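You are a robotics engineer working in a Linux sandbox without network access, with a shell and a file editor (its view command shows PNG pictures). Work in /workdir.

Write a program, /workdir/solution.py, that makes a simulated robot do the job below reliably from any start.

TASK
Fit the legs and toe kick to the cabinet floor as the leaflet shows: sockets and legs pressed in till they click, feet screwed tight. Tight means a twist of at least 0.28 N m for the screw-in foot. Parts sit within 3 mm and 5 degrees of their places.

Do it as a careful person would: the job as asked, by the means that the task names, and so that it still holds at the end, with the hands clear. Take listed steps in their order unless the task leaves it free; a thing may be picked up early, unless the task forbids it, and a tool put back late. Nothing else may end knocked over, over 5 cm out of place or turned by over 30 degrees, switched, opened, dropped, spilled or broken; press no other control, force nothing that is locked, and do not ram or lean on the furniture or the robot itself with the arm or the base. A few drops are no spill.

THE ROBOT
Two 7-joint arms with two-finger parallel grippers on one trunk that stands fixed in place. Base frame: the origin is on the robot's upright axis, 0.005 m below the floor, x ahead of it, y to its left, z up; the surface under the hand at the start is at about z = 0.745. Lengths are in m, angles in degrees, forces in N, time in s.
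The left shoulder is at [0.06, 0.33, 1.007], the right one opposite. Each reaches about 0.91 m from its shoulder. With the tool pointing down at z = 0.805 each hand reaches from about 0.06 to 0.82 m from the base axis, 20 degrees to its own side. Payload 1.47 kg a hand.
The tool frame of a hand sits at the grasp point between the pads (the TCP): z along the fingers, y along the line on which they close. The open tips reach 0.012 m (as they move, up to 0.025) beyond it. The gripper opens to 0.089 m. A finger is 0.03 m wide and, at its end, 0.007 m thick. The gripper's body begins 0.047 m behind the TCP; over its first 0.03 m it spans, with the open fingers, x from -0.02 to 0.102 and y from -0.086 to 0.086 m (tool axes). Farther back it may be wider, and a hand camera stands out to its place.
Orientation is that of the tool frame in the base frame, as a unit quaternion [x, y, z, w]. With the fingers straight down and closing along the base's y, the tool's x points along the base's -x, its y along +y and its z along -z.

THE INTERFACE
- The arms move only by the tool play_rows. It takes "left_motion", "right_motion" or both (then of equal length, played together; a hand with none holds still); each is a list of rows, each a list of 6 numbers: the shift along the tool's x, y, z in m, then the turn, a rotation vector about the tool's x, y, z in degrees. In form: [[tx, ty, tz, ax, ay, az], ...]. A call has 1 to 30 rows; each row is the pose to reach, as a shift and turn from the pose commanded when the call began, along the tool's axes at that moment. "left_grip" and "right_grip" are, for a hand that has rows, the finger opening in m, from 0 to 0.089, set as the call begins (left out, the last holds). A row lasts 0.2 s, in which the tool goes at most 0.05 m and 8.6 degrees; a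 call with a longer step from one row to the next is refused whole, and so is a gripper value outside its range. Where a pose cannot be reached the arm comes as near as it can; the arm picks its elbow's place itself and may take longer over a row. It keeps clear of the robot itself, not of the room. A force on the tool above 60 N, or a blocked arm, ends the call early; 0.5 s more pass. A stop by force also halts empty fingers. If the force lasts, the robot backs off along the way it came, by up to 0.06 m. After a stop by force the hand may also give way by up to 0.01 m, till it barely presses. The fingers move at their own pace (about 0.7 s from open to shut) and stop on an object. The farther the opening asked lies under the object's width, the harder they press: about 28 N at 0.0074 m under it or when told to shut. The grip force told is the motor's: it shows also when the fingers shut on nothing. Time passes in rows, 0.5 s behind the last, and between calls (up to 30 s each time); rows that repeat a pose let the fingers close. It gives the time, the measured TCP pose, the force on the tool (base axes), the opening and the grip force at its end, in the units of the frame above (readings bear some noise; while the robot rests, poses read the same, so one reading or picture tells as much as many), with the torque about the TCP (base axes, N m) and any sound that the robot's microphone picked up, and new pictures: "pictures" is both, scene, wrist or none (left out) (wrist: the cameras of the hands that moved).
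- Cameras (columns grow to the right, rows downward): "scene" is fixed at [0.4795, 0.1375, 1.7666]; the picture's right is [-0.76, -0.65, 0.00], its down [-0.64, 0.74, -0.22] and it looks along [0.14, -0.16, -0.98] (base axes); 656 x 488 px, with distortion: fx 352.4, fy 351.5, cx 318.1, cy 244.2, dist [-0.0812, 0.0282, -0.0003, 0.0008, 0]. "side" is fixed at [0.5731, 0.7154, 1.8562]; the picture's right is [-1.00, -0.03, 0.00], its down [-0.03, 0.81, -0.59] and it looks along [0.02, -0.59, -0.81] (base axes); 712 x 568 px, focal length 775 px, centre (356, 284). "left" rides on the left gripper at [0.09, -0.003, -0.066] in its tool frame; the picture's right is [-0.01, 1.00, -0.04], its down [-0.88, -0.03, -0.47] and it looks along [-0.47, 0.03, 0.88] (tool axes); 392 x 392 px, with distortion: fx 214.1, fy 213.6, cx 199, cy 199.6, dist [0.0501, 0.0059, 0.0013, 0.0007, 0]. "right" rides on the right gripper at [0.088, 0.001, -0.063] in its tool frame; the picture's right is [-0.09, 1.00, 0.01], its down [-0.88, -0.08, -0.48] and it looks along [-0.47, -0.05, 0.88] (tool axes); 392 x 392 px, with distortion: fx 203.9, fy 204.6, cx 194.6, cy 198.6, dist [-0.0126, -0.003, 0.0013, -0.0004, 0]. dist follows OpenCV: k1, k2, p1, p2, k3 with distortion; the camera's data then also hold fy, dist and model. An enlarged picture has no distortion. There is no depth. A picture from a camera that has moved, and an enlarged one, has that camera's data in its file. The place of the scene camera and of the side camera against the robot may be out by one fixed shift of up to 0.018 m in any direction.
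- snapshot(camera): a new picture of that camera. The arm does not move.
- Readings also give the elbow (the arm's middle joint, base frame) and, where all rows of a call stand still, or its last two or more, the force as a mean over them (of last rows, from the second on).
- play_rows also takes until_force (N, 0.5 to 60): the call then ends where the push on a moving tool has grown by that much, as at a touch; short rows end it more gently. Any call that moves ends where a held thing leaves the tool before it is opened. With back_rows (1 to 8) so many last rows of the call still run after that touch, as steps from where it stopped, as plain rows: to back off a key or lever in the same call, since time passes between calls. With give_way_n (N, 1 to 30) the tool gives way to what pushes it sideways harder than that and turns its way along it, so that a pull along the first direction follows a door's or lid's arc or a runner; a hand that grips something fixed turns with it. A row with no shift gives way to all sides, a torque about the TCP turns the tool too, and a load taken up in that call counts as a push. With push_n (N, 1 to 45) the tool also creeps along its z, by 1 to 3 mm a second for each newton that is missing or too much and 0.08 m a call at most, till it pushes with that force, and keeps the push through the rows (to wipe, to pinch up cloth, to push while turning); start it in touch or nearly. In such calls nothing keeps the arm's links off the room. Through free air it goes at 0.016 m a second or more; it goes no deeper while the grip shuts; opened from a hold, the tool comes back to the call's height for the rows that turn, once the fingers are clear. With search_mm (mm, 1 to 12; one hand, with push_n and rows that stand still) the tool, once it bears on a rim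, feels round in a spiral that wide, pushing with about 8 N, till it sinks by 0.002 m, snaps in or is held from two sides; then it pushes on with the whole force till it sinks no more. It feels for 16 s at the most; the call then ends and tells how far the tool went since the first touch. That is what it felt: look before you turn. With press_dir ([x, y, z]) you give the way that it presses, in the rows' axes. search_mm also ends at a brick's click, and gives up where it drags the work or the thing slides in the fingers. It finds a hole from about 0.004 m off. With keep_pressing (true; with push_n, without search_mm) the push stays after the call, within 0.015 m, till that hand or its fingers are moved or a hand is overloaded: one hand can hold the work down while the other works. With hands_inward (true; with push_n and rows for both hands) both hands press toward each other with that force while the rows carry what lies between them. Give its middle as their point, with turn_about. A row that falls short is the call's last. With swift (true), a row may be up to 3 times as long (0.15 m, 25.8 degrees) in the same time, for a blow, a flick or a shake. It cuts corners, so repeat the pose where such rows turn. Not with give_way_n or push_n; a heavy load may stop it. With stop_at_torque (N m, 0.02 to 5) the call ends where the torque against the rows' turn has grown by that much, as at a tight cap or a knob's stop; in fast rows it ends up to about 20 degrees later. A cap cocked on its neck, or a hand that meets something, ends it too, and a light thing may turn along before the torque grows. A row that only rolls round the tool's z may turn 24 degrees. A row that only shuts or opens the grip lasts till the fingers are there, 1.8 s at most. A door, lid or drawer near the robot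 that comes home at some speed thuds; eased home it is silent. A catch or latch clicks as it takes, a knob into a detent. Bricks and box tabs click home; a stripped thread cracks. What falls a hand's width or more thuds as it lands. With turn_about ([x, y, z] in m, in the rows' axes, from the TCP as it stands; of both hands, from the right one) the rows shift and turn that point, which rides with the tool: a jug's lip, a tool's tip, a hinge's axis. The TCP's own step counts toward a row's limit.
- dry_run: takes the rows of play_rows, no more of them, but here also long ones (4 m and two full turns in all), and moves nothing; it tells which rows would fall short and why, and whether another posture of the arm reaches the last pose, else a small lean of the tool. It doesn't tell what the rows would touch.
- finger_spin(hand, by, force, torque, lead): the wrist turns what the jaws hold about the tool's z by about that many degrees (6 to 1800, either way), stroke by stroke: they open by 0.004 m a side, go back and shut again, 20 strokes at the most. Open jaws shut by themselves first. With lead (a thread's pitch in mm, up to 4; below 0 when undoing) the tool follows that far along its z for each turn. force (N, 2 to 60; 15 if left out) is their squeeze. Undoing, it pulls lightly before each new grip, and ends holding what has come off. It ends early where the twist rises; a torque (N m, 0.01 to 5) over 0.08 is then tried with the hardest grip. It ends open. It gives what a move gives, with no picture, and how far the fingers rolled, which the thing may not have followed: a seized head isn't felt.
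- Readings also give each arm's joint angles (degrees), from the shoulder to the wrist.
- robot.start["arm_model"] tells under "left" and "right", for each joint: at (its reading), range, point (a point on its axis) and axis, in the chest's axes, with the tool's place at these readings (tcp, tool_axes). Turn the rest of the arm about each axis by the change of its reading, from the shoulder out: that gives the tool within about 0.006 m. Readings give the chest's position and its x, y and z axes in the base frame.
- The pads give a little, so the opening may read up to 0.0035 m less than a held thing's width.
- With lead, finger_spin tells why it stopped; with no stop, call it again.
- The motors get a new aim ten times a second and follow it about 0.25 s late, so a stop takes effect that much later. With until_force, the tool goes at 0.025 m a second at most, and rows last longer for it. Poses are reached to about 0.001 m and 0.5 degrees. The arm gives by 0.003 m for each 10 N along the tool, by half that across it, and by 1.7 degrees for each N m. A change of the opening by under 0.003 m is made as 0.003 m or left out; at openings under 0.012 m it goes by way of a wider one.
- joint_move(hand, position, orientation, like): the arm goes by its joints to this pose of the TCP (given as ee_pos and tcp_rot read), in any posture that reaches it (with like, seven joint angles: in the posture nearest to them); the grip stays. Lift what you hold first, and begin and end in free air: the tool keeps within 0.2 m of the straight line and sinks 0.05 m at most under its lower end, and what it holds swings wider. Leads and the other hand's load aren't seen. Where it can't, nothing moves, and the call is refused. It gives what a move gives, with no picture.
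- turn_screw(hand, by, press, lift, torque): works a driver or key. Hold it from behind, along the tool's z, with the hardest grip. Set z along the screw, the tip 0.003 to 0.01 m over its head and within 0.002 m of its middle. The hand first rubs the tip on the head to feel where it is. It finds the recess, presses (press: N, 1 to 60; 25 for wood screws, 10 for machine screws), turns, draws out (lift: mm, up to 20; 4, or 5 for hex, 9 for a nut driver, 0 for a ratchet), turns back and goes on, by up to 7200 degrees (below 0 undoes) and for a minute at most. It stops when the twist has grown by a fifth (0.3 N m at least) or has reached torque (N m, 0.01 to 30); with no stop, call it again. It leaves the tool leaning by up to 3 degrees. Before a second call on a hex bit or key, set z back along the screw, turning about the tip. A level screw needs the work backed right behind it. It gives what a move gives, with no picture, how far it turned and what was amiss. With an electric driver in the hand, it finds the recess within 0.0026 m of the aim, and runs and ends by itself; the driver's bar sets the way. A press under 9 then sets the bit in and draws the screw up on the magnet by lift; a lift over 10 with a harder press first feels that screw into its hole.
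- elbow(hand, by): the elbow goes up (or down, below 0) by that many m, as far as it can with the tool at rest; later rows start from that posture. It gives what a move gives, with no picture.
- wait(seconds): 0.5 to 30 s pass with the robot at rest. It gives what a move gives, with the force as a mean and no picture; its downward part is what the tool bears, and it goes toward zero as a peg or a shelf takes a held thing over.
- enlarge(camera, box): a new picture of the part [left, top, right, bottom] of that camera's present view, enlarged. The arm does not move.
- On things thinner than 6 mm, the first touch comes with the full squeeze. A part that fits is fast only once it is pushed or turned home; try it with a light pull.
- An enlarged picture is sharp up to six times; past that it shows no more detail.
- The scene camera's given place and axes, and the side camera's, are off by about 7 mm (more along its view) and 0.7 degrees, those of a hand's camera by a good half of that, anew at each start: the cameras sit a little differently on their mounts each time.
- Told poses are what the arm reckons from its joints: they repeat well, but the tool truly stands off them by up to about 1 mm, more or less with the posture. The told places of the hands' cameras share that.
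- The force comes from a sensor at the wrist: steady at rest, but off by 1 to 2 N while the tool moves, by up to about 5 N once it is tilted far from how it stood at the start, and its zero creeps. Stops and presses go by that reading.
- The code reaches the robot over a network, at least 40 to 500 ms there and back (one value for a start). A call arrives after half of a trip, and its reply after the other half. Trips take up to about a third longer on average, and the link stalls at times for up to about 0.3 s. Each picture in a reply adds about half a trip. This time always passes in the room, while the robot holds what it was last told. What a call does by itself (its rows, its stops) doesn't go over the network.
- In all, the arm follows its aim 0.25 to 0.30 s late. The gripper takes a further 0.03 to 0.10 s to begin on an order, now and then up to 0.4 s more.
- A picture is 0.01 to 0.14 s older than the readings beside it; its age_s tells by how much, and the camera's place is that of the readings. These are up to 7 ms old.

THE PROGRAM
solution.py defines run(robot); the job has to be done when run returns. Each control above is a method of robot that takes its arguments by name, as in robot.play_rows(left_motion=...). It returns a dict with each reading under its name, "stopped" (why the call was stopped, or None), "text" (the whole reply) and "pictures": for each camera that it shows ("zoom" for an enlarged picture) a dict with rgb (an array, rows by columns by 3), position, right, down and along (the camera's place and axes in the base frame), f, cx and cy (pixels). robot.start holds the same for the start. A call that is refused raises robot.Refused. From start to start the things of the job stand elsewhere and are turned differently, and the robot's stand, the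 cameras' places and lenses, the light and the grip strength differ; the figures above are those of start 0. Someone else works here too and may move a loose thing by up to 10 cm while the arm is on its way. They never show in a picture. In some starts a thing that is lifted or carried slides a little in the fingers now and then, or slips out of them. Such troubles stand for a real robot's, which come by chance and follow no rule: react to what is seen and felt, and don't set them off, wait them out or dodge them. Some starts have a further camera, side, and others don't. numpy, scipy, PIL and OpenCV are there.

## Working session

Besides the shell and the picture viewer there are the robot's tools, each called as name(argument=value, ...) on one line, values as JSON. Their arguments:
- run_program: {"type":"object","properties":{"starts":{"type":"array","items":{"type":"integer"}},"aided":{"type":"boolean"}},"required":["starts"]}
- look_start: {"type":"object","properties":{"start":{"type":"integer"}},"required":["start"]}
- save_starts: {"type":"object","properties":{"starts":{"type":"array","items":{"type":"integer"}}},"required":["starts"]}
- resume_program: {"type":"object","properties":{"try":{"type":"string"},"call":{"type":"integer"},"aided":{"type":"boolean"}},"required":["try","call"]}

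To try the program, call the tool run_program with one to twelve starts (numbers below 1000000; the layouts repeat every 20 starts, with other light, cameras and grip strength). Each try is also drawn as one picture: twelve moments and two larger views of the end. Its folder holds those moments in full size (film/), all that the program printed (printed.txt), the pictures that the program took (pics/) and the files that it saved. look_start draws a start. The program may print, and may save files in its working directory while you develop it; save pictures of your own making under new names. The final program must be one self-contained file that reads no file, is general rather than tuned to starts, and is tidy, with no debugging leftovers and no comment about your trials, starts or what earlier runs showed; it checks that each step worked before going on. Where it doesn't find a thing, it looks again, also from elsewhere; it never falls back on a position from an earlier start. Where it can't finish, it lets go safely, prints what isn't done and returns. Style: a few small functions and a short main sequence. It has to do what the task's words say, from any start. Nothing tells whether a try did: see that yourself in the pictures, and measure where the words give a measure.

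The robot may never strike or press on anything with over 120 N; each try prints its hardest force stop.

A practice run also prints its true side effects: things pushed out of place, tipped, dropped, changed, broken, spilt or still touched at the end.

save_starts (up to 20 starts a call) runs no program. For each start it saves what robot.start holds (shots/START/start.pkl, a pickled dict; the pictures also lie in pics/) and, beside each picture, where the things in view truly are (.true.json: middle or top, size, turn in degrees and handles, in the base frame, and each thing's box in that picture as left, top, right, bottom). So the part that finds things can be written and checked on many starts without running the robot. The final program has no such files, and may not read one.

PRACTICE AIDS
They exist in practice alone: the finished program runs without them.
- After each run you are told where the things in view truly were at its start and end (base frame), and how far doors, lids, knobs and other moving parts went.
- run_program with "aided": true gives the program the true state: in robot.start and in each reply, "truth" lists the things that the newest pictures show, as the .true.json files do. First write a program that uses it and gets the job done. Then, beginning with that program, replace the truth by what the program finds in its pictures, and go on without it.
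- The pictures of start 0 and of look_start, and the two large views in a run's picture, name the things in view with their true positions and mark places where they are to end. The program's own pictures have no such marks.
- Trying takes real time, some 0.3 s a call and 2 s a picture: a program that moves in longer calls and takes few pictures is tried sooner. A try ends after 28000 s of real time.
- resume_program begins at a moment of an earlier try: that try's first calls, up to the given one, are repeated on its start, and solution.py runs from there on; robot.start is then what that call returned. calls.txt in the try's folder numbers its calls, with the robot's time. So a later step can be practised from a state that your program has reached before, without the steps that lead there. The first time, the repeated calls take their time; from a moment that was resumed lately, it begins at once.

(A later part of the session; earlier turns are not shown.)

run_program(starts=[75,93,82,67,114,101,106,109,111,112], aided=true)

```text
start 75: the program ran to its end; ended at 1491 s after 679 calls; force stops 0; side effects: none; picture: runs/029_start75/film.png
truly, at the start (base frame, m): cabinet floor panel middle [0.408, -0.017, 0.744], turned -87.0 degrees; toe kick middle [0.601, 0.012, 0.795], turned -85.0 degrees; leg socket middle [0.451, 0.332, 0.764], turned 96.0 degrees; leg socket middle [0.461, 0.237, 0.764], turned 96.0 degrees; leg socket middle [0.368, 0.323, 0.764], turned 96.0 degrees; leg socket middle [0.378, 0.228, 0.764], turned 96.0 degrees; cabinet leg middle [0.502, -0.241, 0.776], turned -136.0 degrees; cabinet leg middle [0.458, -0.384, 0.752], turned -8.0 degrees; cabinet leg middle [0.675, -0.369, 0.752], turned -89.0 degrees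; cabinet leg middle [0.652, -0.221, 0.752], turned 0.0 degrees; screw-in foot middle [0.357, -0.225, 0.759], turned -122.0 degrees; screw-in foot middle [0.348, -0.308, 0.759], turned 147.0 degrees; screw-in foot middle [0.438, -0.234, 0.759], turned -23.0 degrees; screw-in foot middle [0.429, -0.316, 0.759], turned -132.0 degrees; leg parts board middle [0.442, -0.276, 0.746], turned -96.0 degrees; toe kick parts board middle [0.615, 0.014, 0.753], turned -85.0 degrees
truly, at the end (base frame, m): cabinet floor panel middle [0.403, -0.02, 0.744], turned -89.0 degrees; toe kick middle [0.451, -0.019, 0.792], turned -89.0 degrees; leg socket middle [0.33, -0.102, 0.76], turned 91.0 degrees; leg socket middle [0.328, 0.061, 0.76], turned 91.0 degrees; leg socket middle [0.439, 0.062, 0.76], turned 90.0 degrees; leg socket middle [0.441, -0.1, 0.76], turned 90.0 degrees; cabinet leg middle [0.328, 0.061, 0.793], turned -95.0 degrees; cabinet leg middle [0.33, -0.102, 0.793], turned 89.0 degrees; cabinet leg middle [0.439, 0.062, 0.793], turned -29.0 degrees; cabinet leg middle [0.441, -0.1, 0.793], turned 34.0 degrees; screw-in foot middle [0.328, 0.061, 0.831], turned -178.0 degrees; screw-in foot middle [0.33, -0.102, 0.831], turned 139.0 degrees; screw-in foot middle [0.441, -0.1, 0.831], turned -60.0 degrees; screw-in foot middle [0.439, 0.062, 0.831], turned -140.0 degrees; yellow cloth middle [0.601, 0.587, 0.759], its own corners [[0.501, 0.528, 0.737], [0.6, 0.562, 0.737], [0.724, 0.674, 0.737], [0.585, 0.526, 0.737]], 25% lying open; leg socket parts board middle [0.415, 0.28, 0.746], turned -84.0 degrees
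[163] drop
[270] drop
[327] Setback: the fingers do not get down beside the part
[679] All parts are fitted.
[679] calls 679 sim 1490.4 real 2026 cpu 272

start 93: the program ran to its end; ended at 1101 s after 530 calls; force stops 0; side effects: none; picture: runs/029_start93/film.png
truly, at the start (base frame, m): cabinet floor panel middle [0.418, 0.091, 0.756], turned -93.0 degrees; toe kick middle [0.632, 0.116, 0.815], turned -102.0 degrees; leg socket middle [0.542, 0.446, 0.778], turned 93.0 degrees; leg socket middle [0.548, 0.335, 0.778], turned 93.0 degrees; leg socket middle [0.351, 0.459, 0.766], turned -28.0 degrees; leg socket middle [0.452, 0.329, 0.778], turned 93.0 degrees; cabinet leg middle [0.521, -0.122, 0.792], turned 116.0 degrees; cabinet leg middle [0.516, -0.218, 0.792], turned -4.0 degrees; cabinet leg middle [0.647, -0.204, 0.764], turned 101.0 degrees; cabinet leg middle [0.674, -0.131, 0.764], turned -69.0 degrees; screw-in foot middle [0.352, -0.113, 0.773], turned -179.0 degrees; screw-in foot middle [0.347, -0.21, 0.773], turned 111.0 degrees; screw-in foot middle [0.446, -0.118, 0.773], turned 120.0 degrees; screw-in foot middle [0.465, -0.333, 0.767], turned 126.0 degrees; leg parts board middle [0.455, -0.167, 0.758], turned -93.0 degrees; leg socket parts board middle [0.497, 0.388, 0.758], turned -87.0 degrees
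truly, at the end (base frame, m): cabinet floor panel middle [0.414, 0.089, 0.756], turned -97.0 degrees; toe kick middle [0.471, 0.083, 0.813], turned -96.0 degrees; leg socket middle [0.339, 0.193, 0.774], turned -96.0 degrees; leg socket middle [0.446, -0.009, 0.774], turned 83.0 degrees; leg socket middle [0.467, 0.178, 0.774], turned -96.0 degrees; leg socket middle [0.318, 0.005, 0.774], turned 83.0 degrees; cabinet leg middle [0.467, 0.178, 0.812], turned 139.0 degrees; cabinet leg middle [0.318, 0.005, 0.812], turned 36.0 degrees; cabinet leg middle [0.339, 0.193, 0.812], turned -46.0 degrees; cabinet leg middle [0.446, -0.009, 0.812], turned -37.0 degrees; screw-in foot middle [0.467, 0.178, 0.857], turned -19.0 degrees; screw-in foot middle [0.339, 0.193, 0.857], turned -166.0 degrees; screw-in foot middle [0.318, 0.005, 0.857], turned -74.0 degrees; screw-in foot middle [0.446, -0.009, 0.857], turned -75.0 degrees; leg socket parts board middle [0.497, 0.388, 0.758], turned -87.0 degrees
[530] All parts are fitted.
[530] calls 530 sim 1100.9 real 1575 cpu 108

start 82: the program ran to its end; ended at 1359 s after 673 calls; force stops 0; side effects: none; picture: runs/029_start82/film.png
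truly, at the start (base frame, m): cabinet floor panel middle [0.389, -0.017, 0.758], turned -103.0 degrees; toe kick middle [0.584, -0.042, 0.809], turned -92.0 degrees; leg socket middle [0.426, 0.318, 0.777], turned 94.0 degrees; leg socket middle [0.433, 0.22, 0.777], turned 94.0 degrees; leg socket middle [0.342, 0.312, 0.777], turned 94.0 degrees; leg socket middle [0.349, 0.214, 0.777], turned 94.0 degrees; cabinet leg middle [0.478, -0.486, 0.765], turned 153.0 degrees; cabinet leg middle [0.384, -0.477, 0.765], turned 104.0 degrees; cabinet leg middle [0.631, -0.304, 0.765], turned -36.0 degrees; cabinet leg middle [0.589, -0.408, 0.765], turned 87.0 degrees; screw-in foot middle [0.324, -0.279, 0.773], turned 126.0 degrees; screw-in foot middle [0.325, -0.364, 0.773], turned 139.0 degrees; screw-in foot middle [0.405, -0.214, 0.767], turned -119.0 degrees; screw-in foot middle [0.407, -0.363, 0.773], turned 2.0 degrees; leg parts board middle [0.416, -0.321, 0.76], turned -90.0 degrees; toe kick parts board middle [0.599, -0.042, 0.766], turned -92.0 degrees
truly, at the end (base frame, m): cabinet floor panel middle [0.385, -0.018, 0.758], turned -103.0 degrees; toe kick middle [0.434, -0.029, 0.805], turned -103.0 degrees; leg socket middle [0.294, -0.082, 0.774], turned 77.0 degrees; leg socket middle [0.331, 0.079, 0.774], turned 77.0 degrees; leg socket middle [0.44, 0.054, 0.774], turned 76.0 degrees; leg socket middle [0.403, -0.107, 0.774], turned 77.0 degrees; cabinet leg middle [0.403, -0.107, 0.807], turned 177.0 degrees; cabinet leg middle [0.44, 0.054, 0.807], turned -43.0 degrees; cabinet leg middle [0.294, -0.082, 0.807], turned 61.0 degrees; cabinet leg middle [0.331, 0.079, 0.807], turned 31.0 degrees; screw-in foot middle [0.44, 0.054, 0.846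], turned -132.0 degrees; screw-in foot middle [0.331, 0.079, 0.846], turned 43.0 degrees; screw-in foot middle [0.403, -0.107, 0.846], turned -34.0 degrees; screw-in foot middle [0.294, -0.082, 0.846], turned 129.0 degrees; leg parts board middle [0.416, -0.321, 0.76], turned -90.0 degrees; yellow cloth middle [0.591, 0.54, 0.772], its own corners [[0.491, 0.482, 0.75], [0.59, 0.515, 0.75], [0.715, 0.626, 0.75], [0.574, 0.479, 0.75]], 25% lying open
[176] drop
[534] Setback: the panel is not where it was
[587] Setback: the panel is not where it was
[673] All parts are fitted.
[673] calls 673 sim 1359.3 real 1701 cpu 188

start 67: the program ran to its end; ended at 1119 s after 540 calls; force stops 0; side effects: none; picture: runs/029_start67/film.png
truly, at the start (base frame, m): cabinet floor panel middle [0.473, 0.076, 0.751], turned 11.0 degrees; toe kick middle [0.701, 0.105, 0.809], turned -77.0 degrees; leg socket middle [0.518, 0.43, 0.773], turned 93.0 degrees; leg socket middle [0.523, 0.32, 0.773], turned 93.0 degrees; leg socket middle [0.423, 0.425, 0.773], turned 93.0 degrees; leg socket middle [0.428, 0.316, 0.773], turned 93.0 degrees; cabinet leg middle [0.594, -0.147, 0.787], turned -173.0 degrees; cabinet leg middle [0.602, -0.241, 0.787], turned 162.0 degrees; cabinet leg middle [0.767, -0.165, 0.76], turned 70.0 degrees; cabinet leg middle [0.665, -0.235, 0.787], turned 110.0 degrees; screw-in foot middle [0.428, -0.162, 0.768], turned -18.0 degrees; screw-in foot middle [0.437, -0.256, 0.768], turned -26.0 degrees; screw-in foot middle [0.52, -0.153, 0.768], turned -130.0 degrees; screw-in foot middle [0.584, -0.334, 0.762], turned 174.0 degrees; leg parts board middle [0.535, -0.199, 0.753], turned -85.0 degrees; leg socket parts board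 middle [0.473, 0.373, 0.753], turned -87.0 degrees
truly, at the end (base frame, m): cabinet floor panel middle [0.471, 0.077, 0.751], turned 10.0 degrees; toe kick middle [0.461, 0.132, 0.805], turned 10.0 degrees; leg socket middle [0.373, 0.103, 0.769], turned 10.0 degrees; leg socket middle [0.577, 0.01, 0.769], turned -170.0 degrees; leg socket middle [0.555, 0.134, 0.769], turned 10.0 degrees; leg socket middle [0.394, -0.021, 0.769], turned -170.0 degrees; cabinet leg middle [0.555, 0.134, 0.806], turned -156.0 degrees; cabinet leg middle [0.394, -0.021, 0.806], turned -174.0 degrees; cabinet leg middle [0.373, 0.103, 0.806], turned -26.0 degrees; cabinet leg middle [0.577, 0.01, 0.806], turned 139.0 degrees; screw-in foot middle [0.577, 0.01, 0.85], turned 57.0 degrees; screw-in foot middle [0.373, 0.103, 0.85], turned 44.0 degrees; screw-in foot middle [0.555, 0.134, 0.85], turned -53.0 degrees; screw-in foot middle [0.394, -0.021, 0.85], turned -93.0 degrees; leg socket parts board middle [0.473, 0.373, 0.753], turned -87.0 degrees
[540] All parts are fitted.
[540] calls 540 sim 1119.0 real 1591 cpu 114

start 114: the program ran to its end; ended at 1181 s after 549 calls; force stops 0; side effects: none; picture: runs/029_start114/film.png
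truly, at the start (base frame, m): cabinet floor panel middle [0.469, 0.07, 0.758], turned -87.0 degrees; toe kick middle [0.664, 0.075, 0.814], turned -90.0 degrees; leg socket middle [0.553, 0.405, 0.779], turned 79.0 degrees; leg socket middle [0.531, 0.3, 0.779], turned 79.0 degrees; leg socket middle [0.355, 0.429, 0.767], turned -133.0 degrees; leg socket middle [0.36, 0.331, 0.767], turned -107.0 degrees; cabinet leg middle [0.582, -0.163, 0.793], turned 160.0 degrees; cabinet leg middle [0.49, -0.345, 0.766], turned 88.0 degrees; cabinet leg middle [0.732, -0.153, 0.766], turned -82.0 degrees; cabinet leg middle [0.747, -0.255, 0.766], turned 165.0 degrees; screw-in foot middle [0.419, -0.151, 0.774], turned 6.0 degrees; screw-in foot middle [0.413, -0.244, 0.774], turned -16.0 degrees; screw-in foot middle [0.51, -0.157, 0.774], turned -45.0 degrees; screw-in foot middle [0.608, -0.362, 0.768], turned 73.0 degrees; leg socket parts board middle [0.496, 0.362, 0.76], turned -101.0 degrees; leg parts board middle [0.517, -0.204, 0.76], turned -94.0 degrees
truly, at the end (base frame, m): cabinet floor panel middle [0.464, 0.073, 0.758], turned -89.0 degrees; toe kick middle [0.518, 0.074, 0.81], turned -88.0 degrees; leg socket middle [0.379, 0.162, 0.775], turned -89.0 degrees; leg socket middle [0.508, -0.017, 0.775], turned -88.0 degrees; leg socket middle [0.384, -0.02, 0.775], turned 91.0 degrees; leg socket middle [0.503, 0.165, 0.775], turned -89.0 degrees; cabinet leg middle [0.503, 0.165, 0.812], turned -178.0 degrees; cabinet leg middle [0.379, 0.162, 0.812], turned -14.0 degrees; cabinet leg middle [0.384, -0.02, 0.812], turned 56.0 degrees; cabinet leg middle [0.508, -0.017, 0.812], turned -52.0 degrees; screw-in foot middle [0.384, -0.02, 0.855],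 turned 98.0 degrees; screw-in foot middle [0.379, 0.162, 0.855], turned 91.0 degrees; screw-in foot middle [0.503, 0.165, 0.855], turned 77.0 degrees; screw-in foot middle [0.508, -0.017, 0.855], turned -176.0 degrees; leg socket parts board middle [0.496, 0.362, 0.76], turned -101.0 degrees
[549] All parts are fitted.
[549] calls 549 sim 1180.9 real 1670 cpu 138

start 101: the program ran to its end; ended at 1239 s after 610 calls; force stops 0; side effects: none; picture: runs/029_start101/film.png
truly, at the start (base frame, m): cabinet floor panel middle [0.361, 0.011, 0.755], turned -178.0 degrees; toe kick middle [0.563, 0.045, 0.812], turned -82.0 degrees; leg socket middle [0.422, 0.376, 0.777], turned 94.0 degrees; leg socket middle [0.461, 0.224, 0.777], turned -131.0 degrees; leg socket middle [0.33, 0.369, 0.777], turned 94.0 degrees; leg socket middle [0.251, 0.256, 0.764], turned 23.0 degrees; cabinet leg middle [0.46, -0.203, 0.79], turned -62.0 degrees; cabinet leg middle [0.366, -0.419, 0.764], turned 51.0 degrees; cabinet leg middle [0.519, -0.362, 0.764], turned -12.0 degrees; cabinet leg middle [0.583, -0.184, 0.764], turned 76.0 degrees; screw-in foot middle [0.298, -0.205, 0.772], turned -82.0 degrees; screw-in foot middle [0.299, -0.297, 0.772], turned 118.0 degrees; screw-in foot middle [0.388, -0.204, 0.772], turned -45.0 degrees; screw-in foot middle [0.39, -0.296, 0.772], turned 93.0 degrees; toe kick parts board middle [0.578, 0.047, 0.765], turned -82.0 degrees; leg parts board middle [0.399, -0.25, 0.757], turned -89.0 degrees
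truly, at the end (base frame, m): cabinet floor panel middle [0.36, 0.01, 0.755], turned 178.0 degrees; toe kick middle [0.358, -0.044, 0.808], turned 178.0 degrees; leg socket middle [0.268, -0.027, 0.773], turned -2.0 degrees; leg socket middle [0.449, -0.035, 0.773], turned 177.0 degrees; leg socket middle [0.274, 0.096, 0.773], turned 177.0 degrees; leg socket middle [0.454, 0.088, 0.773], turned -3.0 degrees; cabinet leg middle [0.274, 0.096, 0.809], turned -18.0 degrees; cabinet leg middle [0.449, -0.035, 0.809], turned 104.0 degrees; cabinet leg middle [0.268, -0.027, 0.809], turned 11.0 degrees; cabinet leg middle [0.454, 0.088, 0.809], turned -155.0 degrees; screw-in foot middle [0.274, 0.096, 0.852], turned -14.0 degrees; screw-in foot middle [0.449, -0.035, 0.852], turned -167.0 degrees; screw-in foot middle [0.268, -0.027, 0.852], turned -12.0 degrees; screw-in foot middle [0.454, 0.088, 0.852], turned 175.0 degrees; leg socket parts board middle [0.38, 0.319, 0.757], turned -86.0 degrees; yellow cloth middle [0.568, 0.613, 0.769], its own corners [[0.468, 0.554, 0.747], [0.567, 0.588, 0.747], [0.691, 0.699, 0.747], [0.552, 0.552, 0.747]], 25% lying open
[202] Setback: the fingers do not get down beside the part
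[610] All parts are fitted.
[610] calls 610 sim 1238.6 real 1701 cpu 185

start 106: the program ran to its end; ended at 1368 s after 683 calls; force stops 0; side effects: legs foot3 on the floor; picture: runs/029_start106/film.png
truly, at the start (base frame, m): cabinet floor panel middle [0.475, -0.044, 0.757], turned -83.0 degrees; toe kick middle [0.663, 0.0, 0.815], turned -84.0 degrees; leg socket middle [0.501, 0.366, 0.779], turned 96.0 degrees; leg socket middle [0.512, 0.257, 0.779], turned 96.0 degrees; leg socket middle [0.406, 0.357, 0.779], turned 96.0 degrees; leg socket middle [0.417, 0.247, 0.779], turned 96.0 degrees; cabinet leg middle [0.516, -0.436, 0.765], turned -166.0 degrees; cabinet leg middle [0.615, -0.425, 0.765], turned 83.0 degrees; cabinet leg middle [0.802, -0.233, 0.765], turned 82.0 degrees; cabinet leg middle [0.794, -0.34, 0.765], turned -113.0 degrees; screw-in foot middle [0.427, -0.255, 0.773], turned 115.0 degrees; screw-in foot middle [0.435, -0.35, 0.773], turned 88.0 degrees; screw-in foot middle [0.519, -0.248, 0.773], turned 133.0 degrees; screw-in foot middle [0.527, -0.342, 0.773], turned 131.0 degrees; leg parts board middle [0.534, -0.294, 0.759], turned -85.0 degrees; leg socket parts board middle [0.459, 0.307, 0.759], turned -84.0 degrees
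truly, at the end (base frame, m): cabinet floor panel middle [0.473, -0.04, 0.757], turned -84.0 degrees; toe kick middle [0.528, -0.033, 0.81], turned -83.0 degrees; leg socket middle [0.399, -0.141, 0.775], turned 97.0 degrees; leg socket middle [0.525, -0.127, 0.775], turned 97.0 degrees; leg socket middle [0.379, 0.043, 0.775], turned 96.0 degrees; leg socket middle [0.505, 0.057, 0.775], turned 96.0 degrees; cabinet leg middle [0.399, -0.141, 0.812], turned 36.0 degrees; cabinet leg middle [0.379, 0.043, 0.812], turned 52.0 degrees; cabinet leg middle [0.505, 0.057, 0.812], turned -54.0 degrees; cabinet leg middle [0.525, -0.127, 0.812], turned 63.0 degrees; screw-in foot middle [0.399, -0.141, 0.856], turned 58.0 degrees; screw-in foot middle [0.525, -0.127, 0.856], turned 79.0 degrees; screw-in foot middle [-0.711, -1.624, 0.036], turned 162.0 degrees; screw-in foot middle [0.379, 0.043, 0.856], turned 119.0 degrees; leg socket parts board middle [0.458, 0.305, 0.759], turned -84.0 degrees; yellow cloth middle [0.643, 0.578, 0.77], its own corners [[0.547, 0.512, 0.748], [0.643, 0.553, 0.748], [0.759, 0.673, 0.748], [0.63, 0.516, 0.748]], 25% lying open
[252] REFUSED 252 joint_move it found no way there; nothing moved
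[334] drop
[373] drop
[520] Setback: the foot has slid in the fingers and may be askew
[595] Setback: no foot found that can be brought to a free seat
[621] Setback: no foot found that can be brought to a free seat
[649] Setback: no foot found that can be brought to a free seat
[678] Setback: no foot found that can be brought to a free seat
[683] Not done: foot 1
[683] calls 683 sim 1368.4 real 1975 cpu 365

start 109: the program ran to its end; ended at 1260 s after 570 calls; force stops 0; side effects: none; picture: runs/029_start109/film.png
truly, at the start (base frame, m): cabinet floor panel middle [0.491, -0.044, 0.743], turned -103.0 degrees; toe kick middle [0.685, -0.109, 0.797], turned -96.0 degrees; leg socket middle [0.6, 0.257, 0.764], turned 71.0 degrees; leg socket middle [0.568, 0.16, 0.764], turned 71.0 degrees; leg socket middle [0.516, 0.285, 0.764], turned 71.0 degrees; leg socket middle [0.412, 0.18, 0.752], turned 71.0 degrees; cabinet leg middle [0.551, -0.318, 0.777], turned 90.0 degrees; cabinet leg middle [0.541, -0.407, 0.777], turned -58.0 degrees; cabinet leg middle [0.606, -0.525, 0.751], turned -68.0 degrees; cabinet leg middle [0.707, -0.362, 0.751], turned -38.0 degrees; screw-in foot middle [0.396, -0.3, 0.759], turned 65.0 degrees; screw-in foot middle [0.386, -0.389, 0.759], turned 150.0 degrees; screw-in foot middle [0.476, -0.237, 0.753], turned 5.0 degrees; screw-in foot middle [0.454, -0.487, 0.753], turned 133.0 degrees; leg parts board middle [0.487, -0.356, 0.745], turned -97.0 degrees; leg socket parts board middle [0.542, 0.223, 0.745], turned -109.0 degrees
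truly, at the end (base frame, m): cabinet floor panel middle [0.49, -0.041, 0.743], turned -104.0 degrees; toe kick middle [0.54, -0.054, 0.793], turned -104.0 degrees; leg socket middle [0.507, -0.135, 0.76], turned -104.0 degrees; leg socket middle [0.55, 0.034, 0.76], turned -104.0 degrees; leg socket middle [0.392, -0.106, 0.76], turned -104.0 degrees; leg socket middle [0.435, 0.063, 0.76], turned 75.0 degrees; cabinet leg middle [0.435, 0.063, 0.795], turned 138.0 degrees; cabinet leg middle [0.55, 0.034, 0.795], turned -16.0 degrees; cabinet leg middle [0.392, -0.106, 0.795], turned 40.0 degrees; cabinet leg middle [0.507, -0.135, 0.795], turned -123.0 degrees; screw-in foot middle [0.435, 0.063, 0.836], turned 57.0 degrees; screw-in foot middle [0.55, 0.034, 0.836], turned 144.0 degrees; screw-in foot middle [0.392, -0.106, 0.836], turned 32.0 degrees; screw-in foot middle [0.507, -0.135, 0.836], turned 120.0 degrees; leg parts board middle [0.487, -0.356, 0.745], turned -97.0 degrees
[176] Setback: the leg is not where it was
[570] All parts are fitted.
[570] calls 570 sim 1260.2 real 1761 cpu 202

start 111: the program ran to its end; ended at 1035 s after 549 calls; force stops 0; side effects: none; picture: runs/029_start111/film.png
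truly, at the start (base frame, m): cabinet floor panel middle [0.445, 0.014, 0.749], turned -99.0 degrees; toe kick middle [0.657, 0.052, 0.802], turned -103.0 degrees; leg socket middle [0.537, 0.338, 0.769], turned 80.0 degrees; leg socket middle [0.519, 0.238, 0.769], turned 80.0 degrees; leg socket middle [0.372, 0.381, 0.757], turned 119.0 degrees; leg socket middle [0.433, 0.253, 0.769], turned 80.0 degrees; cabinet leg middle [0.533, -0.204, 0.782], turned 97.0 degrees; cabinet leg middle [0.519, -0.29, 0.782], turned -116.0 degrees; cabinet leg middle [0.712, -0.241, 0.756], turned -11.0 degrees; cabinet leg middle [0.683, -0.364, 0.756], turned -101.0 degrees; screw-in foot middle [0.381, -0.178, 0.764], turned 23.0 degrees; screw-in foot middle [0.367, -0.265, 0.764], turned 28.0 degrees; screw-in foot middle [0.466, -0.192, 0.764], turned 9.0 degrees; screw-in foot middle [0.517, -0.397, 0.758], turned 61.0 degrees; leg parts board middle [0.468, -0.237, 0.751], turned -100.0 degrees; leg socket parts board middle [0.485, 0.296, 0.751], turned -100.0 degrees
truly, at the end (base frame, m): cabinet floor panel middle [0.439, 0.018, 0.749], turned -101.0 degrees; toe kick middle [0.49, 0.009, 0.798], turned -101.0 degrees; leg socket middle [0.347, -0.052, 0.765], turned -100.0 degrees; leg socket middle [0.462, -0.073, 0.765], turned 79.0 degrees; leg socket middle [0.378, 0.117, 0.765], turned 79.0 degrees; leg socket middle [0.493, 0.095, 0.765], turned 80.0 degrees; cabinet leg middle [0.378, 0.117, 0.799], turned 125.0 degrees; cabinet leg middle [0.493, 0.095, 0.799], turned -73.0 degrees; cabinet leg middle [0.347, -0.052, 0.799], turned 49.0 degrees; cabinet leg middle [0.462, -0.073, 0.799], turned 49.0 degrees; screw-in foot middle [0.493, 0.095,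 0.84], turned 34.0 degrees; screw-in foot middle [0.378, 0.117, 0.84], turned 22.0 degrees; screw-in foot middle [0.347, -0.052, 0.84], turned 5.0 degrees; screw-in foot middle [0.462, -0.073, 0.84], turned 121.0 degrees; leg socket parts board middle [0.485, 0.296, 0.751], turned -100.0 degrees
[462] Setback: the foot is not where it was
[549] All parts are fitted.
[549] calls 549 sim 1035.3 real 1522 cpu 119

start 112: the program ran to its end; ended at 1062 s after 548 calls; force stops 0; side effects: none; picture: runs/029_start112/film.png
truly, at the start (base frame, m): cabinet floor panel middle [0.404, 0.111, 0.748], turned -90.0 degrees; toe kick middle [0.578, 0.086, 0.801], turned -90.0 degrees; leg socket middle [0.488, 0.417, 0.769], turned 91.0 degrees; leg socket middle [0.49, 0.317, 0.769], turned 91.0 degrees; leg socket middle [0.324, 0.438, 0.757], turned 50.0 degrees; leg socket middle [0.403, 0.316, 0.769], turned 91.0 degrees; cabinet leg middle [0.486, -0.067, 0.756], turned -24.0 degrees; cabinet leg middle [0.388, -0.064, 0.756], turned -178.0 degrees; cabinet leg middle [0.539, -0.167, 0.781], turned 103.0 degrees; cabinet leg middle [0.69, -0.205, 0.756], turned -48.0 degrees; screw-in foot middle [0.332, -0.137, 0.764], turned -64.0 degrees; screw-in foot middle [0.319, -0.223, 0.764], turned -125.0 degrees; screw-in foot middle [0.496, -0.334, 0.758], turned 39.0 degrees; screw-in foot middle [0.403, -0.235, 0.764], turned 83.0 degrees; leg parts board middle [0.419, -0.193, 0.75], turned -98.0 degrees; leg socket parts board middle [0.446, 0.366, 0.75], turned -89.0 degrees
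truly, at the end (base frame, m): cabinet floor panel middle [0.4, 0.113, 0.748], turned -90.0 degrees; toe kick middle [0.45, 0.113, 0.797], turned -90.0 degrees; leg socket middle [0.323, 0.029, 0.765], turned -90.0 degrees; leg socket middle [0.438, 0.029, 0.765], turned 90.0 degrees; leg socket middle [0.438, 0.198, 0.765], turned -90.0 degrees; leg socket middle [0.323, 0.198, 0.765], turned 90.0 degrees; cabinet leg middle [0.438, 0.198, 0.798], turned -36.0 degrees; cabinet leg middle [0.323, 0.029, 0.798], turned -60.0 degrees; cabinet leg middle [0.323, 0.198, 0.798], turned 152.0 degrees; cabinet leg middle [0.438, 0.029, 0.798], turned -35.0 degrees; screw-in foot middle [0.323, 0.198, 0.839], turned 42.0 degrees; screw-in foot middle [0.438, 0.029, 0.839], turned 43.0 degrees; screw-in foot middle [0.323, 0.029, 0.839], turned -122.0 degrees; screw-in foot middle [0.438, 0.198, 0.839], turned -91.0 degrees; leg socket parts board middle [0.445, 0.366, 0.75], turned -89.0 degrees
[548] All parts are fitted.
[548] calls 548 sim 1062.3 real 1580 cpu 131
```

```bash
cd /workdir && ls && wc -l src/*.py && cat src/g_job.py
```

```text
build.sh
builds
dev
mont.py
pics
runs
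shots
solution.py
src
src_026
src_027
start0
truths.py
v
  199 src/a_geometry.py
  135 src/b_vision.py
   91 src/c_parts.py
  186 src/d_arm.py
  187 src/e_find.py
  223 src/f_bench.py
  374 src/g_job.py
 1395 total


# ---------------------------------------------------------------- the steps

TABLE_HEIGHT = 0.745  # roughly; the panel's holes tell it exactly
PITCH = 0.004
TIGHT, HARD_STOP = 0.36, 0.55  # N m: the twist asked for plus the sensor's error, and one that shows the thread's end
ROUNDS, MOVES = 12, 50  # how often to look round anew, and the moves in one round, at most


class Fitter:
    """Looks, picks, inserts, presses and screws, with one arm at a time."""

    def __init__(self, robot):
        self.arms = [Arm(robot, side) for side in ("right", "left")]
        self.bench = Bench(shift(z=TABLE_HEIGHT + PANEL_THICKNESS), 1)
        self.surveys = 0
        self.push = 24  # N, on a foot while it is tightened

    @property
    def out(self):
        return [arm for arm in self.arms if not arm.parked]

    def travel(self, arm, pose):
        """Bring the hand to the pose, with the other arm out of the way."""
        for other in self.out:
            if other is not arm:
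                self.park(other)
        arm.parked = False
        self.move_over(arm, pose)

    def park(self, arm):
        aside = arm.shoulder + [0.24, 0.23 * arm.outward, 0.05]
        self.move_over(arm, shift(*aside) @ turn(z=45 * arm.outward) @ turn(x=180))
        arm.parked = True

    def move_over(self, arm, pose):
        """Rise as far as needed, swing over and come down to the pose, or as near to it as the arm can."""
        chart = self.bench.chart(0.015)
        points = np.vstack([thing.points for thing in (hand(np.eye(4), arm.opening), arm.load) if thing])
        for level in self.bench.table + np.arange(0.06, 0.36, 0.02):
            start, end = (shift(z=max(level - tool[2, 3], 0)) @ tool for tool in (arm.pose, pose))
            path = np.linspace(arm.solve([start], arm["joint angles"])[0][0], arm.solve([end])[0][0], 40)
            if self.bench.clearance(chart, arm, path, points).min() > 0.015:
                break
        if level > arm.pose[2, 3] + 0.002:
            arm.glide(arm.tool_at(path[0]))
        # Only short swings are sure to follow the path that was checked.
        for index in np.linspace(0, len(path) - 1, int(np.ptp(path[:, :6], axis=0).max() / 55) + 2, dtype=int):
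            if index or np.abs(path[0] - arm["joint angles"]).max() > 12:
                arm.swing(path[index])
        if level > pose[2, 3]:
            arm.glide(arm.tool_at(arm.solve([pose], path[-1])[0][0]))

    def look_at(self, arm, target, *stance):
        """The view of the target from that stance, in a list that is empty if the arm cannot get there."""
        try:
            self.travel(arm, arm.aim(target, *stance))
        except arm.robot.Refused:
            return []
        return [arm.look()]

    def look_around(self, arm):
        """Views of this arm's side of the table, from other places each time."""
        stances = (0.2, 0.08, 0, 28), (0.2, 0.33, 0, 28), (0.05, 0.4, 70, 10), (-0.05, 0.27, -100, 10), (0, 0, -55, 30)
        middle = self.bench.panel.middle + turn(z=137 * self.surveys)[:3, 0] * 0.02 * min(self.surveys, 3)
        return [view for x, y, roll, lean in stances
                for view in self.look_at(arm, middle + [x, y * arm.outward, 0], 0.35, roll * arm.outward, lean)]

    def calibrate_cameras(self):
        """Find the bare panel and calibrate both hand cameras on it. Returns the views taken."""
        level = self.bench.panel.pose[2, 3]
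        tries = (find_panel(view, level) for x, y in product((0.45, 0.6, 0.3), (0, 0.15, -0.15))
                 for view in self.look_at(self.arms[y > 0], np.array([x, y, level]), 0.4))
        guess = next(filter(None, tries), None)
        if not guess:
            raise Setback("the panel is not to be seen")
        self.bench, sessions = Bench(*guess), []
        for arm in self.arms:
            sessions.append(self.look_around(arm))
            for distance, roll, lean in (0.27, -120, 0), (0.24, -30, 35), (0.24, 55, 35), (0.27, 120, 0):
                sessions[-1] += self.look_at(arm, guess[0][:3, 3], distance, roll * arm.outward, lean)
        pose, scale, corrections = calibrate(sessions, *guess)
        for arm, views, correction in zip(self.arms, sessions, corrections):
            arm.correction = correction
            for view in views:
                view.pose = view.pose @ correction
        self.bench = Bench(pose, scale)
        return sum(sessions, [])

    def survey(self):
        """Look round with both hands and find everything anew."""
        views = sum(map(self.look_around, self.arms), []) if self.surveys else self.calibrate_cameras()
        self.surveys += 1
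        self.bench.survey(views)
        for part in self.bench.loose:
            if part.kind == "leg":
                self.find_open_end(part)
        self.bench.settle()

    def find_open_end(self, leg):
        """Look at one end of a leg, in doubt at both, and turn its model round if the bore is at the other."""
        arm = min(self.arms, key=lambda arm: length(leg.middle - arm.shoulder))
        tools = np.array([about(leg.middle, leg.pose[:3, 1] * tilt) @ arm.aim(leg.middle, 0.25, roll)
                          for tilt in (-40, 0, 40) for roll in range(-150, 151, 30)
                          if abs(turn(*leg.pose[:3, 1] * tilt)[:3, 2] @ leg.pose[:3, 2]) > 0.55])
        eyes = (tools @ arm.mount)[:, :3, 3]
        ends = np.sign((eyes - leg.middle) @ leg.pose[:3, 2])
        sight = np.linspace(leg.middle + 0.02 * UP, eyes - 0.08 * UP, 30)
        hidden = (self.bench.chart(0.018, leg)[cell_of(sight)] > sight[..., 2]).any(axis=0)
        stretch = length(tools[:, :3] @ [0, 0, -0.25, 1] - arm.shoulder)
        costs, evidence = np.minimum(self.bench.costs(arm, tools, arm.opening), 1000) + 500 * hidden + stretch, 0
        for _ in range(2):
            best = costs.argmin()
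            self.travel(arm, tools[best])
            view = arm.look(leg.middle)
            tube = replace(leg, solids=leg.solids[:1])
            evidence += bore_evidence(view, fit([view], [tube], [0.004, 0.004, 0, 0, 0, 4], above=nest_level(leg))[0])
            if abs(evidence) > 0.5:
                break
            costs[ends == ends[best]] += 300
            costs[best] = np.inf
        if evidence < 0:
            leg.pose = reversed_leg(leg).pose

    def pick(self, arm, tool, part):
        """Look at the part from close by, take it and lift it."""
        bench, rocking = self.bench, 2 * (8 < part.tilt % 90 < 82)
        arm.grip(bench.opening(part.kind))
        self.travel(arm, shift(z=HOVER) @ tool)
        seen, share = fit([arm.look()], [part], [0.005, 0.005, 0.0002, rocking, rocking, 4], above=nest_level(part),
                          others=[other for other in bench.loose + bench.fitted if other is not part],
                          reaches=(0.009, 0.006, 0.004, 0.002))
        if share < 0.4:
            raise Setback(f"the {part.kind} is not where it was")
        arm.straddle(bench.above_ground(seen.pose @ inverse(part.pose) @ tool, seen), KINDS[part.kind].spare)
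        arm.grip(0)
        arm.load = between_fingers(seen.at(inverse(arm.pose) @ propped_up(seen).pose))
        if not toppled(seen):
            self.check_grip(arm)
        bench.loose.remove(part)
        arm.rise(0.06 if toppled(seen) else 0.03)
        self.check_grip(arm)

    def check_grip(self, arm, kind=None):
        kind = kind or arm.load.kind
        if abs(arm.opening - KINDS[kind].width * self.bench.scale) > 0.006:
            raise Setback(f"the {kind} is not properly in the hand")

    def track_load(self, arm, view):
        across = arm.pose[:3, 1]
        held, share = fit([view], [arm.held], [0.002, 0.001, 0, 0.1, 0.2, 5], np.c_[np.cross(across, UP), across, UP],
                          reaches=(0.005, 0.004, 0.003, 0.002, 0.002, 0.001), either=True)
        if share < 0.22:
            raise Setback(f"the {held.kind} has twisted in the hand")
        arm.held = held

    def gauge(self, arm, tool, seat):
        """Touch the load down beside its seat, to feel how far it has slid in the fingers."""
        bench, kind = self.bench, arm.load.kind

        def over_rim(height):
            hovering = bench.home(kind, seat, KINDS[kind].entry * bench.scale + height)
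            return tool_to_put(arm.load, hovering, tool) @ shift(y=0.008)

        self.travel(arm, over_rim(0.04))
        bench.track_panel([arm.look()], [arm.held])
        arm.glide(over_rim(0.035))
        slid = arm.lower(over_rim(-0.012), 4) - 0.012
        self.check_grip(arm)
        if slid < -0.011:
            raise Setback("the seat is not where it was")
        if slid > 0.0015 and kind == "foot":
            raise Setback("the foot has slid in the fingers and may be askew")
        arm.held = arm.held.at(shift(z=-slid) @ arm.held.pose)

    def insert(self, arm, tool, seat):
        """Line the held part up by eye and lower it into its seat; if it lands on the rim, try beside."""
        bench, kind = self.bench, arm.load.kind
        entry = KINDS[kind].entry * bench.scale
        for x, y in (0, 0), (1, 0), (-1, 0), (0, 0), (0, 1), (0, -1), (2, 0), (-2, 0):
            if x == y == 0:
                self.gauge(arm, tool, seat)
            arm.glide(shift(z=entry + 0.015) @ tool_to_put(arm.load, bench.home(kind, seat), tool), 0.01)
            view = arm.look()
            self.track_load(arm, view)
            bench.track_panel([view], others=[arm.held])
            goal = tool_to_put(arm.load, bench.home(kind, seat), tool)
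            goal[:3, 3] += 0.001 * (x * np.cross(UP, goal[:3, 1]) + y * goal[:3, 1])
            arm.glide(shift(z=entry + 0.006) @ goal, 0.01)
            arm.glide(shift(z=entry + 0.003) @ goal)
            gap = arm.lower(goal, 11)
            self.check_grip(arm)
            if gap < KINDS[kind].lodged * bench.scale:
                bench.seated[kind, seat] = gap
                return self.release(arm)
        raise Setback(f"the {kind} does not go into its seat")

    def put_down(self, arm, tool, part):
        goal = tool_to_put(arm.load, part, tool)
        self.travel(arm, shift(z=0.04) @ goal)
        arm.lower(shift(z=-0.003) @ goal, 4, 0.003)
        self.check_grip(arm)
        self.bench.loose.append(part)
        self.release(arm)
        arm.glide(raised(arm.pose, 0.045))

    def release(self, arm):
        arm.grip(self.bench.opening(arm.load.kind))
        arm.load = None

    def reach_over(self, part, tip_height, opening, headings):
        """Bring a hand straight over a seated part, with the tips at this height on it. Returns the arm."""
        bench = self.bench

        def tool(heading):
            return part.pose @ shift(z=tip_height + fingertip(max(opening - 0.013, 0))) @ turn(z=heading) @ turn(x=180)

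        tools = [tool(heading) for heading in headings]
        choices = [(cost + length(as_row(inverse(arm.pose) @ pose) * [300, 300, 300, 0.5, 0.5, 0.5]), arm, pose)
                   for arm in self.arms for pose, cost in zip(tools, bench.costs(arm, shift(z=0.03) @ tools, opening))]
        _, arm, pose = min(choices, key=itemgetter(0))
        row = as_row(inverse(arm.pose) @ pose)
        if opening and length(row[:2]) < 0.005 and length(row[3:]) < 10:
            arm.glide(pose)
            return arm
        for other in self.out:
            other.rise(0.045)
        arm.grip(opening)
        self.travel(arm, shift(z=0.04) @ pose)
        before = bench.panel.pose
        bench.track_panel([arm.look()])
        pose = bench.panel.pose @ inverse(before) @ pose
        arm.glide(shift(z=0.025 if opening else 0.006) @ pose)
        if arm.lower(pose, 4, 0.003) > 0.005:
            raise Setback(f"the {part.kind} stands too high in its seat")
        return arm

    def press_home(self, part):
        """Push until the part clicks: a socket held by its cup, a leg under the closed fingertips."""
        scale = self.bench.scale
        if part.kind == "socket":
            arm = self.reach_over(part, 0.009 * scale, self.bench.opening("socket"), (0, 180))
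            arm.grip(0)
        else:
            arm = self.reach_over(part, LEG_LENGTH * scale, 0, ROUND)
        for force in (44, 53):
            arm.press(force)
            if any(other.clicked for other in self.arms):
                break
        if part.kind == "socket":
            arm.grip(self.bench.opening("socket"))
        arm.rise(0.04)
        if not any(other.clicked for other in self.arms):
            raise Setback(f"the {part.kind} did not click")

    def screw_down(self, seat):
        """Run the foot down its thread, stroke by stroke, until the twist rises. Returns the arm."""
        bench, place, opening = self.bench, ("foot", seat), self.bench.opening("foot")
        arm = self.reach_over(bench.home(*place, bench.seated[place]), 0.024 * bench.scale, opening, ROUND)
        for _ in range(6):
            arm.regrip(opening, -160 - arm.roll)
            self.check_grip(arm, "foot")
            stopped = arm.play(helix(np.arange(1, 31) * 10.5, PITCH * bench.scale), stop_at_torque=0.12)
            bench.seated[place] = max(bench.seated[place] - (arm.roll + 160) / 360 * PITCH * bench.scale, 0)
            if stopped:
                break
        if arm.roll > 90:
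            arm.regrip(opening, -90)
        return arm

    def screw_tight(self, seat):
        """Tighten the foot while pressing on it, so that the panel does not turn along."""
        arm, twists = self.screw_down(seat), np.zeros(1)
        heights = [arm.pose[2, 3]]
        arm.play(np.zeros((4, 6)), push_n=self.push, keep_pressing=True)
        while len(twists) < 22 and twists[-1] < HARD_STOP and np.sum(twists > TIGHT) < 6:
            heights.append(arm.pose[2, 3])
            if heights[-2] - heights[-1] > 0.0012:  # the pads slide down the head
                self.push = max(self.push - 9, 10)
            if heights[0] - heights[-1] > 0.006:
                break
            arm.play(helix([1.5, 2.5, 2.5], PITCH), push_n=self.push, keep_pressing=True)
            twists = np.r_[twists, arm["moment"][2]]
        arm.play(np.zeros((3, 6)), push_n=1)
        arm.grip(self.bench.opening("foot"))
        arm.rise(0.04)
        if twists.max() <= TIGHT or self.bench.seated["foot", seat] > 0.003:
            raise Setback("the foot is not screwed down tight")

    def move_next(self, kind):
        """Bring a part into a free seat, or to where it can be taken better."""
        bench = self.bench
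        _, pick, place, seat = bench.next_move(self.arms, kind)
        for arm in self.arms:
            arm.clicked = False
        try:
            self.pick(pick.arm, pick.tool, pick.part)
            if seat is None:
                self.put_down(place.arm, place.tool, place.part)
            else:
                self.insert(place.arm, place.tool, seat)
        except (Setback, pick.arm.robot.Refused):
            if pick.part in bench.loose:
                bench.failed.append(pick.tool)
            elif pick.arm.holds:
                bench.failed.append(place.tool)
                self.put_down(pick.arm, pick.tool, pick.part)
            raise
        if seat is None and kind != "leg":
            self.survey()

    def fasten(self, kind, seat):
        if kind == "foot":
            self.screw_tight(seat)
        elif kind != "toe kick":
            self.press_home(self.bench.home(kind, seat))
        self.bench.seated[kind, seat] = 0
        self.bench.fast.add((kind, seat))

    def fit_all(self):
        for _ in range(MOVES):
            for place in self.bench.seated.keys() - self.bench.fast:
                self.fasten(*place)
            if not self.bench.unfinished():
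                return
            self.move_next(self.bench.unfinished()[0][0])

    def let_go(self):
        """Lower whatever a hand still holds until it bears, release it and withdraw."""
        for arm in self.out:
            if arm.holds:
                arm.lower(shift(z=self.bench.table - arm.held.bottom) @ arm.pose, 4, 0.005)
            arm.load = None
            arm.grip(min(arm.opening + 0.013, OPEN))
            arm.rise(HOVER)
            arm.grip(OPEN)

    def stand_clear(self):
        for arm in self.out:
            self.park(arm)


def between_fingers(part):
    """A part's pose in the tool frame once the pads have centred it and turned it flat between them."""
    axis = part.pose[:3, 1 if part.kind == "toe kick" else 2]
    wanted = axis * ([0, 1, 0] if part.kind == "toe kick" else [1, 0, 1])
    twist = np.degrees(np.cross(axis, wanted / length(wanted)))
    return part.at(shift(y=-part.middle[1]) @ about(part.middle, twist) @ part.pose)


def tool_to_put(load, part, like):
    """The tool pose that puts the load at the part's pose; of equal ones, that which is turned most like `like`."""
    spins = KINDS[part.kind].spins
    tools = [part.pose @ turn(z=spin) @ inverse(load.pose) for spin in (spins if len(spins) <= 2 else range(360))]
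    return max(tools, key=lambda tool: np.sum(tool[:3, :3] * like[:3, :3]))


def attempt(*steps):
    try:
        for step in steps:
            step()
    except Exception as trouble:  # whatever it was, a hand may have to let go and look again
        print("Setback:", trouble)


def run(robot):
    fitter = Fitter(robot)
    for _ in range(ROUNDS):
        if fitter.bench.unfinished():
            attempt(fitter.let_go, fitter.survey, fitter.fit_all)
    attempt(fitter.let_go, fitter.stand_clear)
    left = [f"{kind} {seat + 1}" for kind, seat in fitter.bench.unfinished()]
    print("Not done: " + ", ".join(left) if left else "All parts are fitted.")
```

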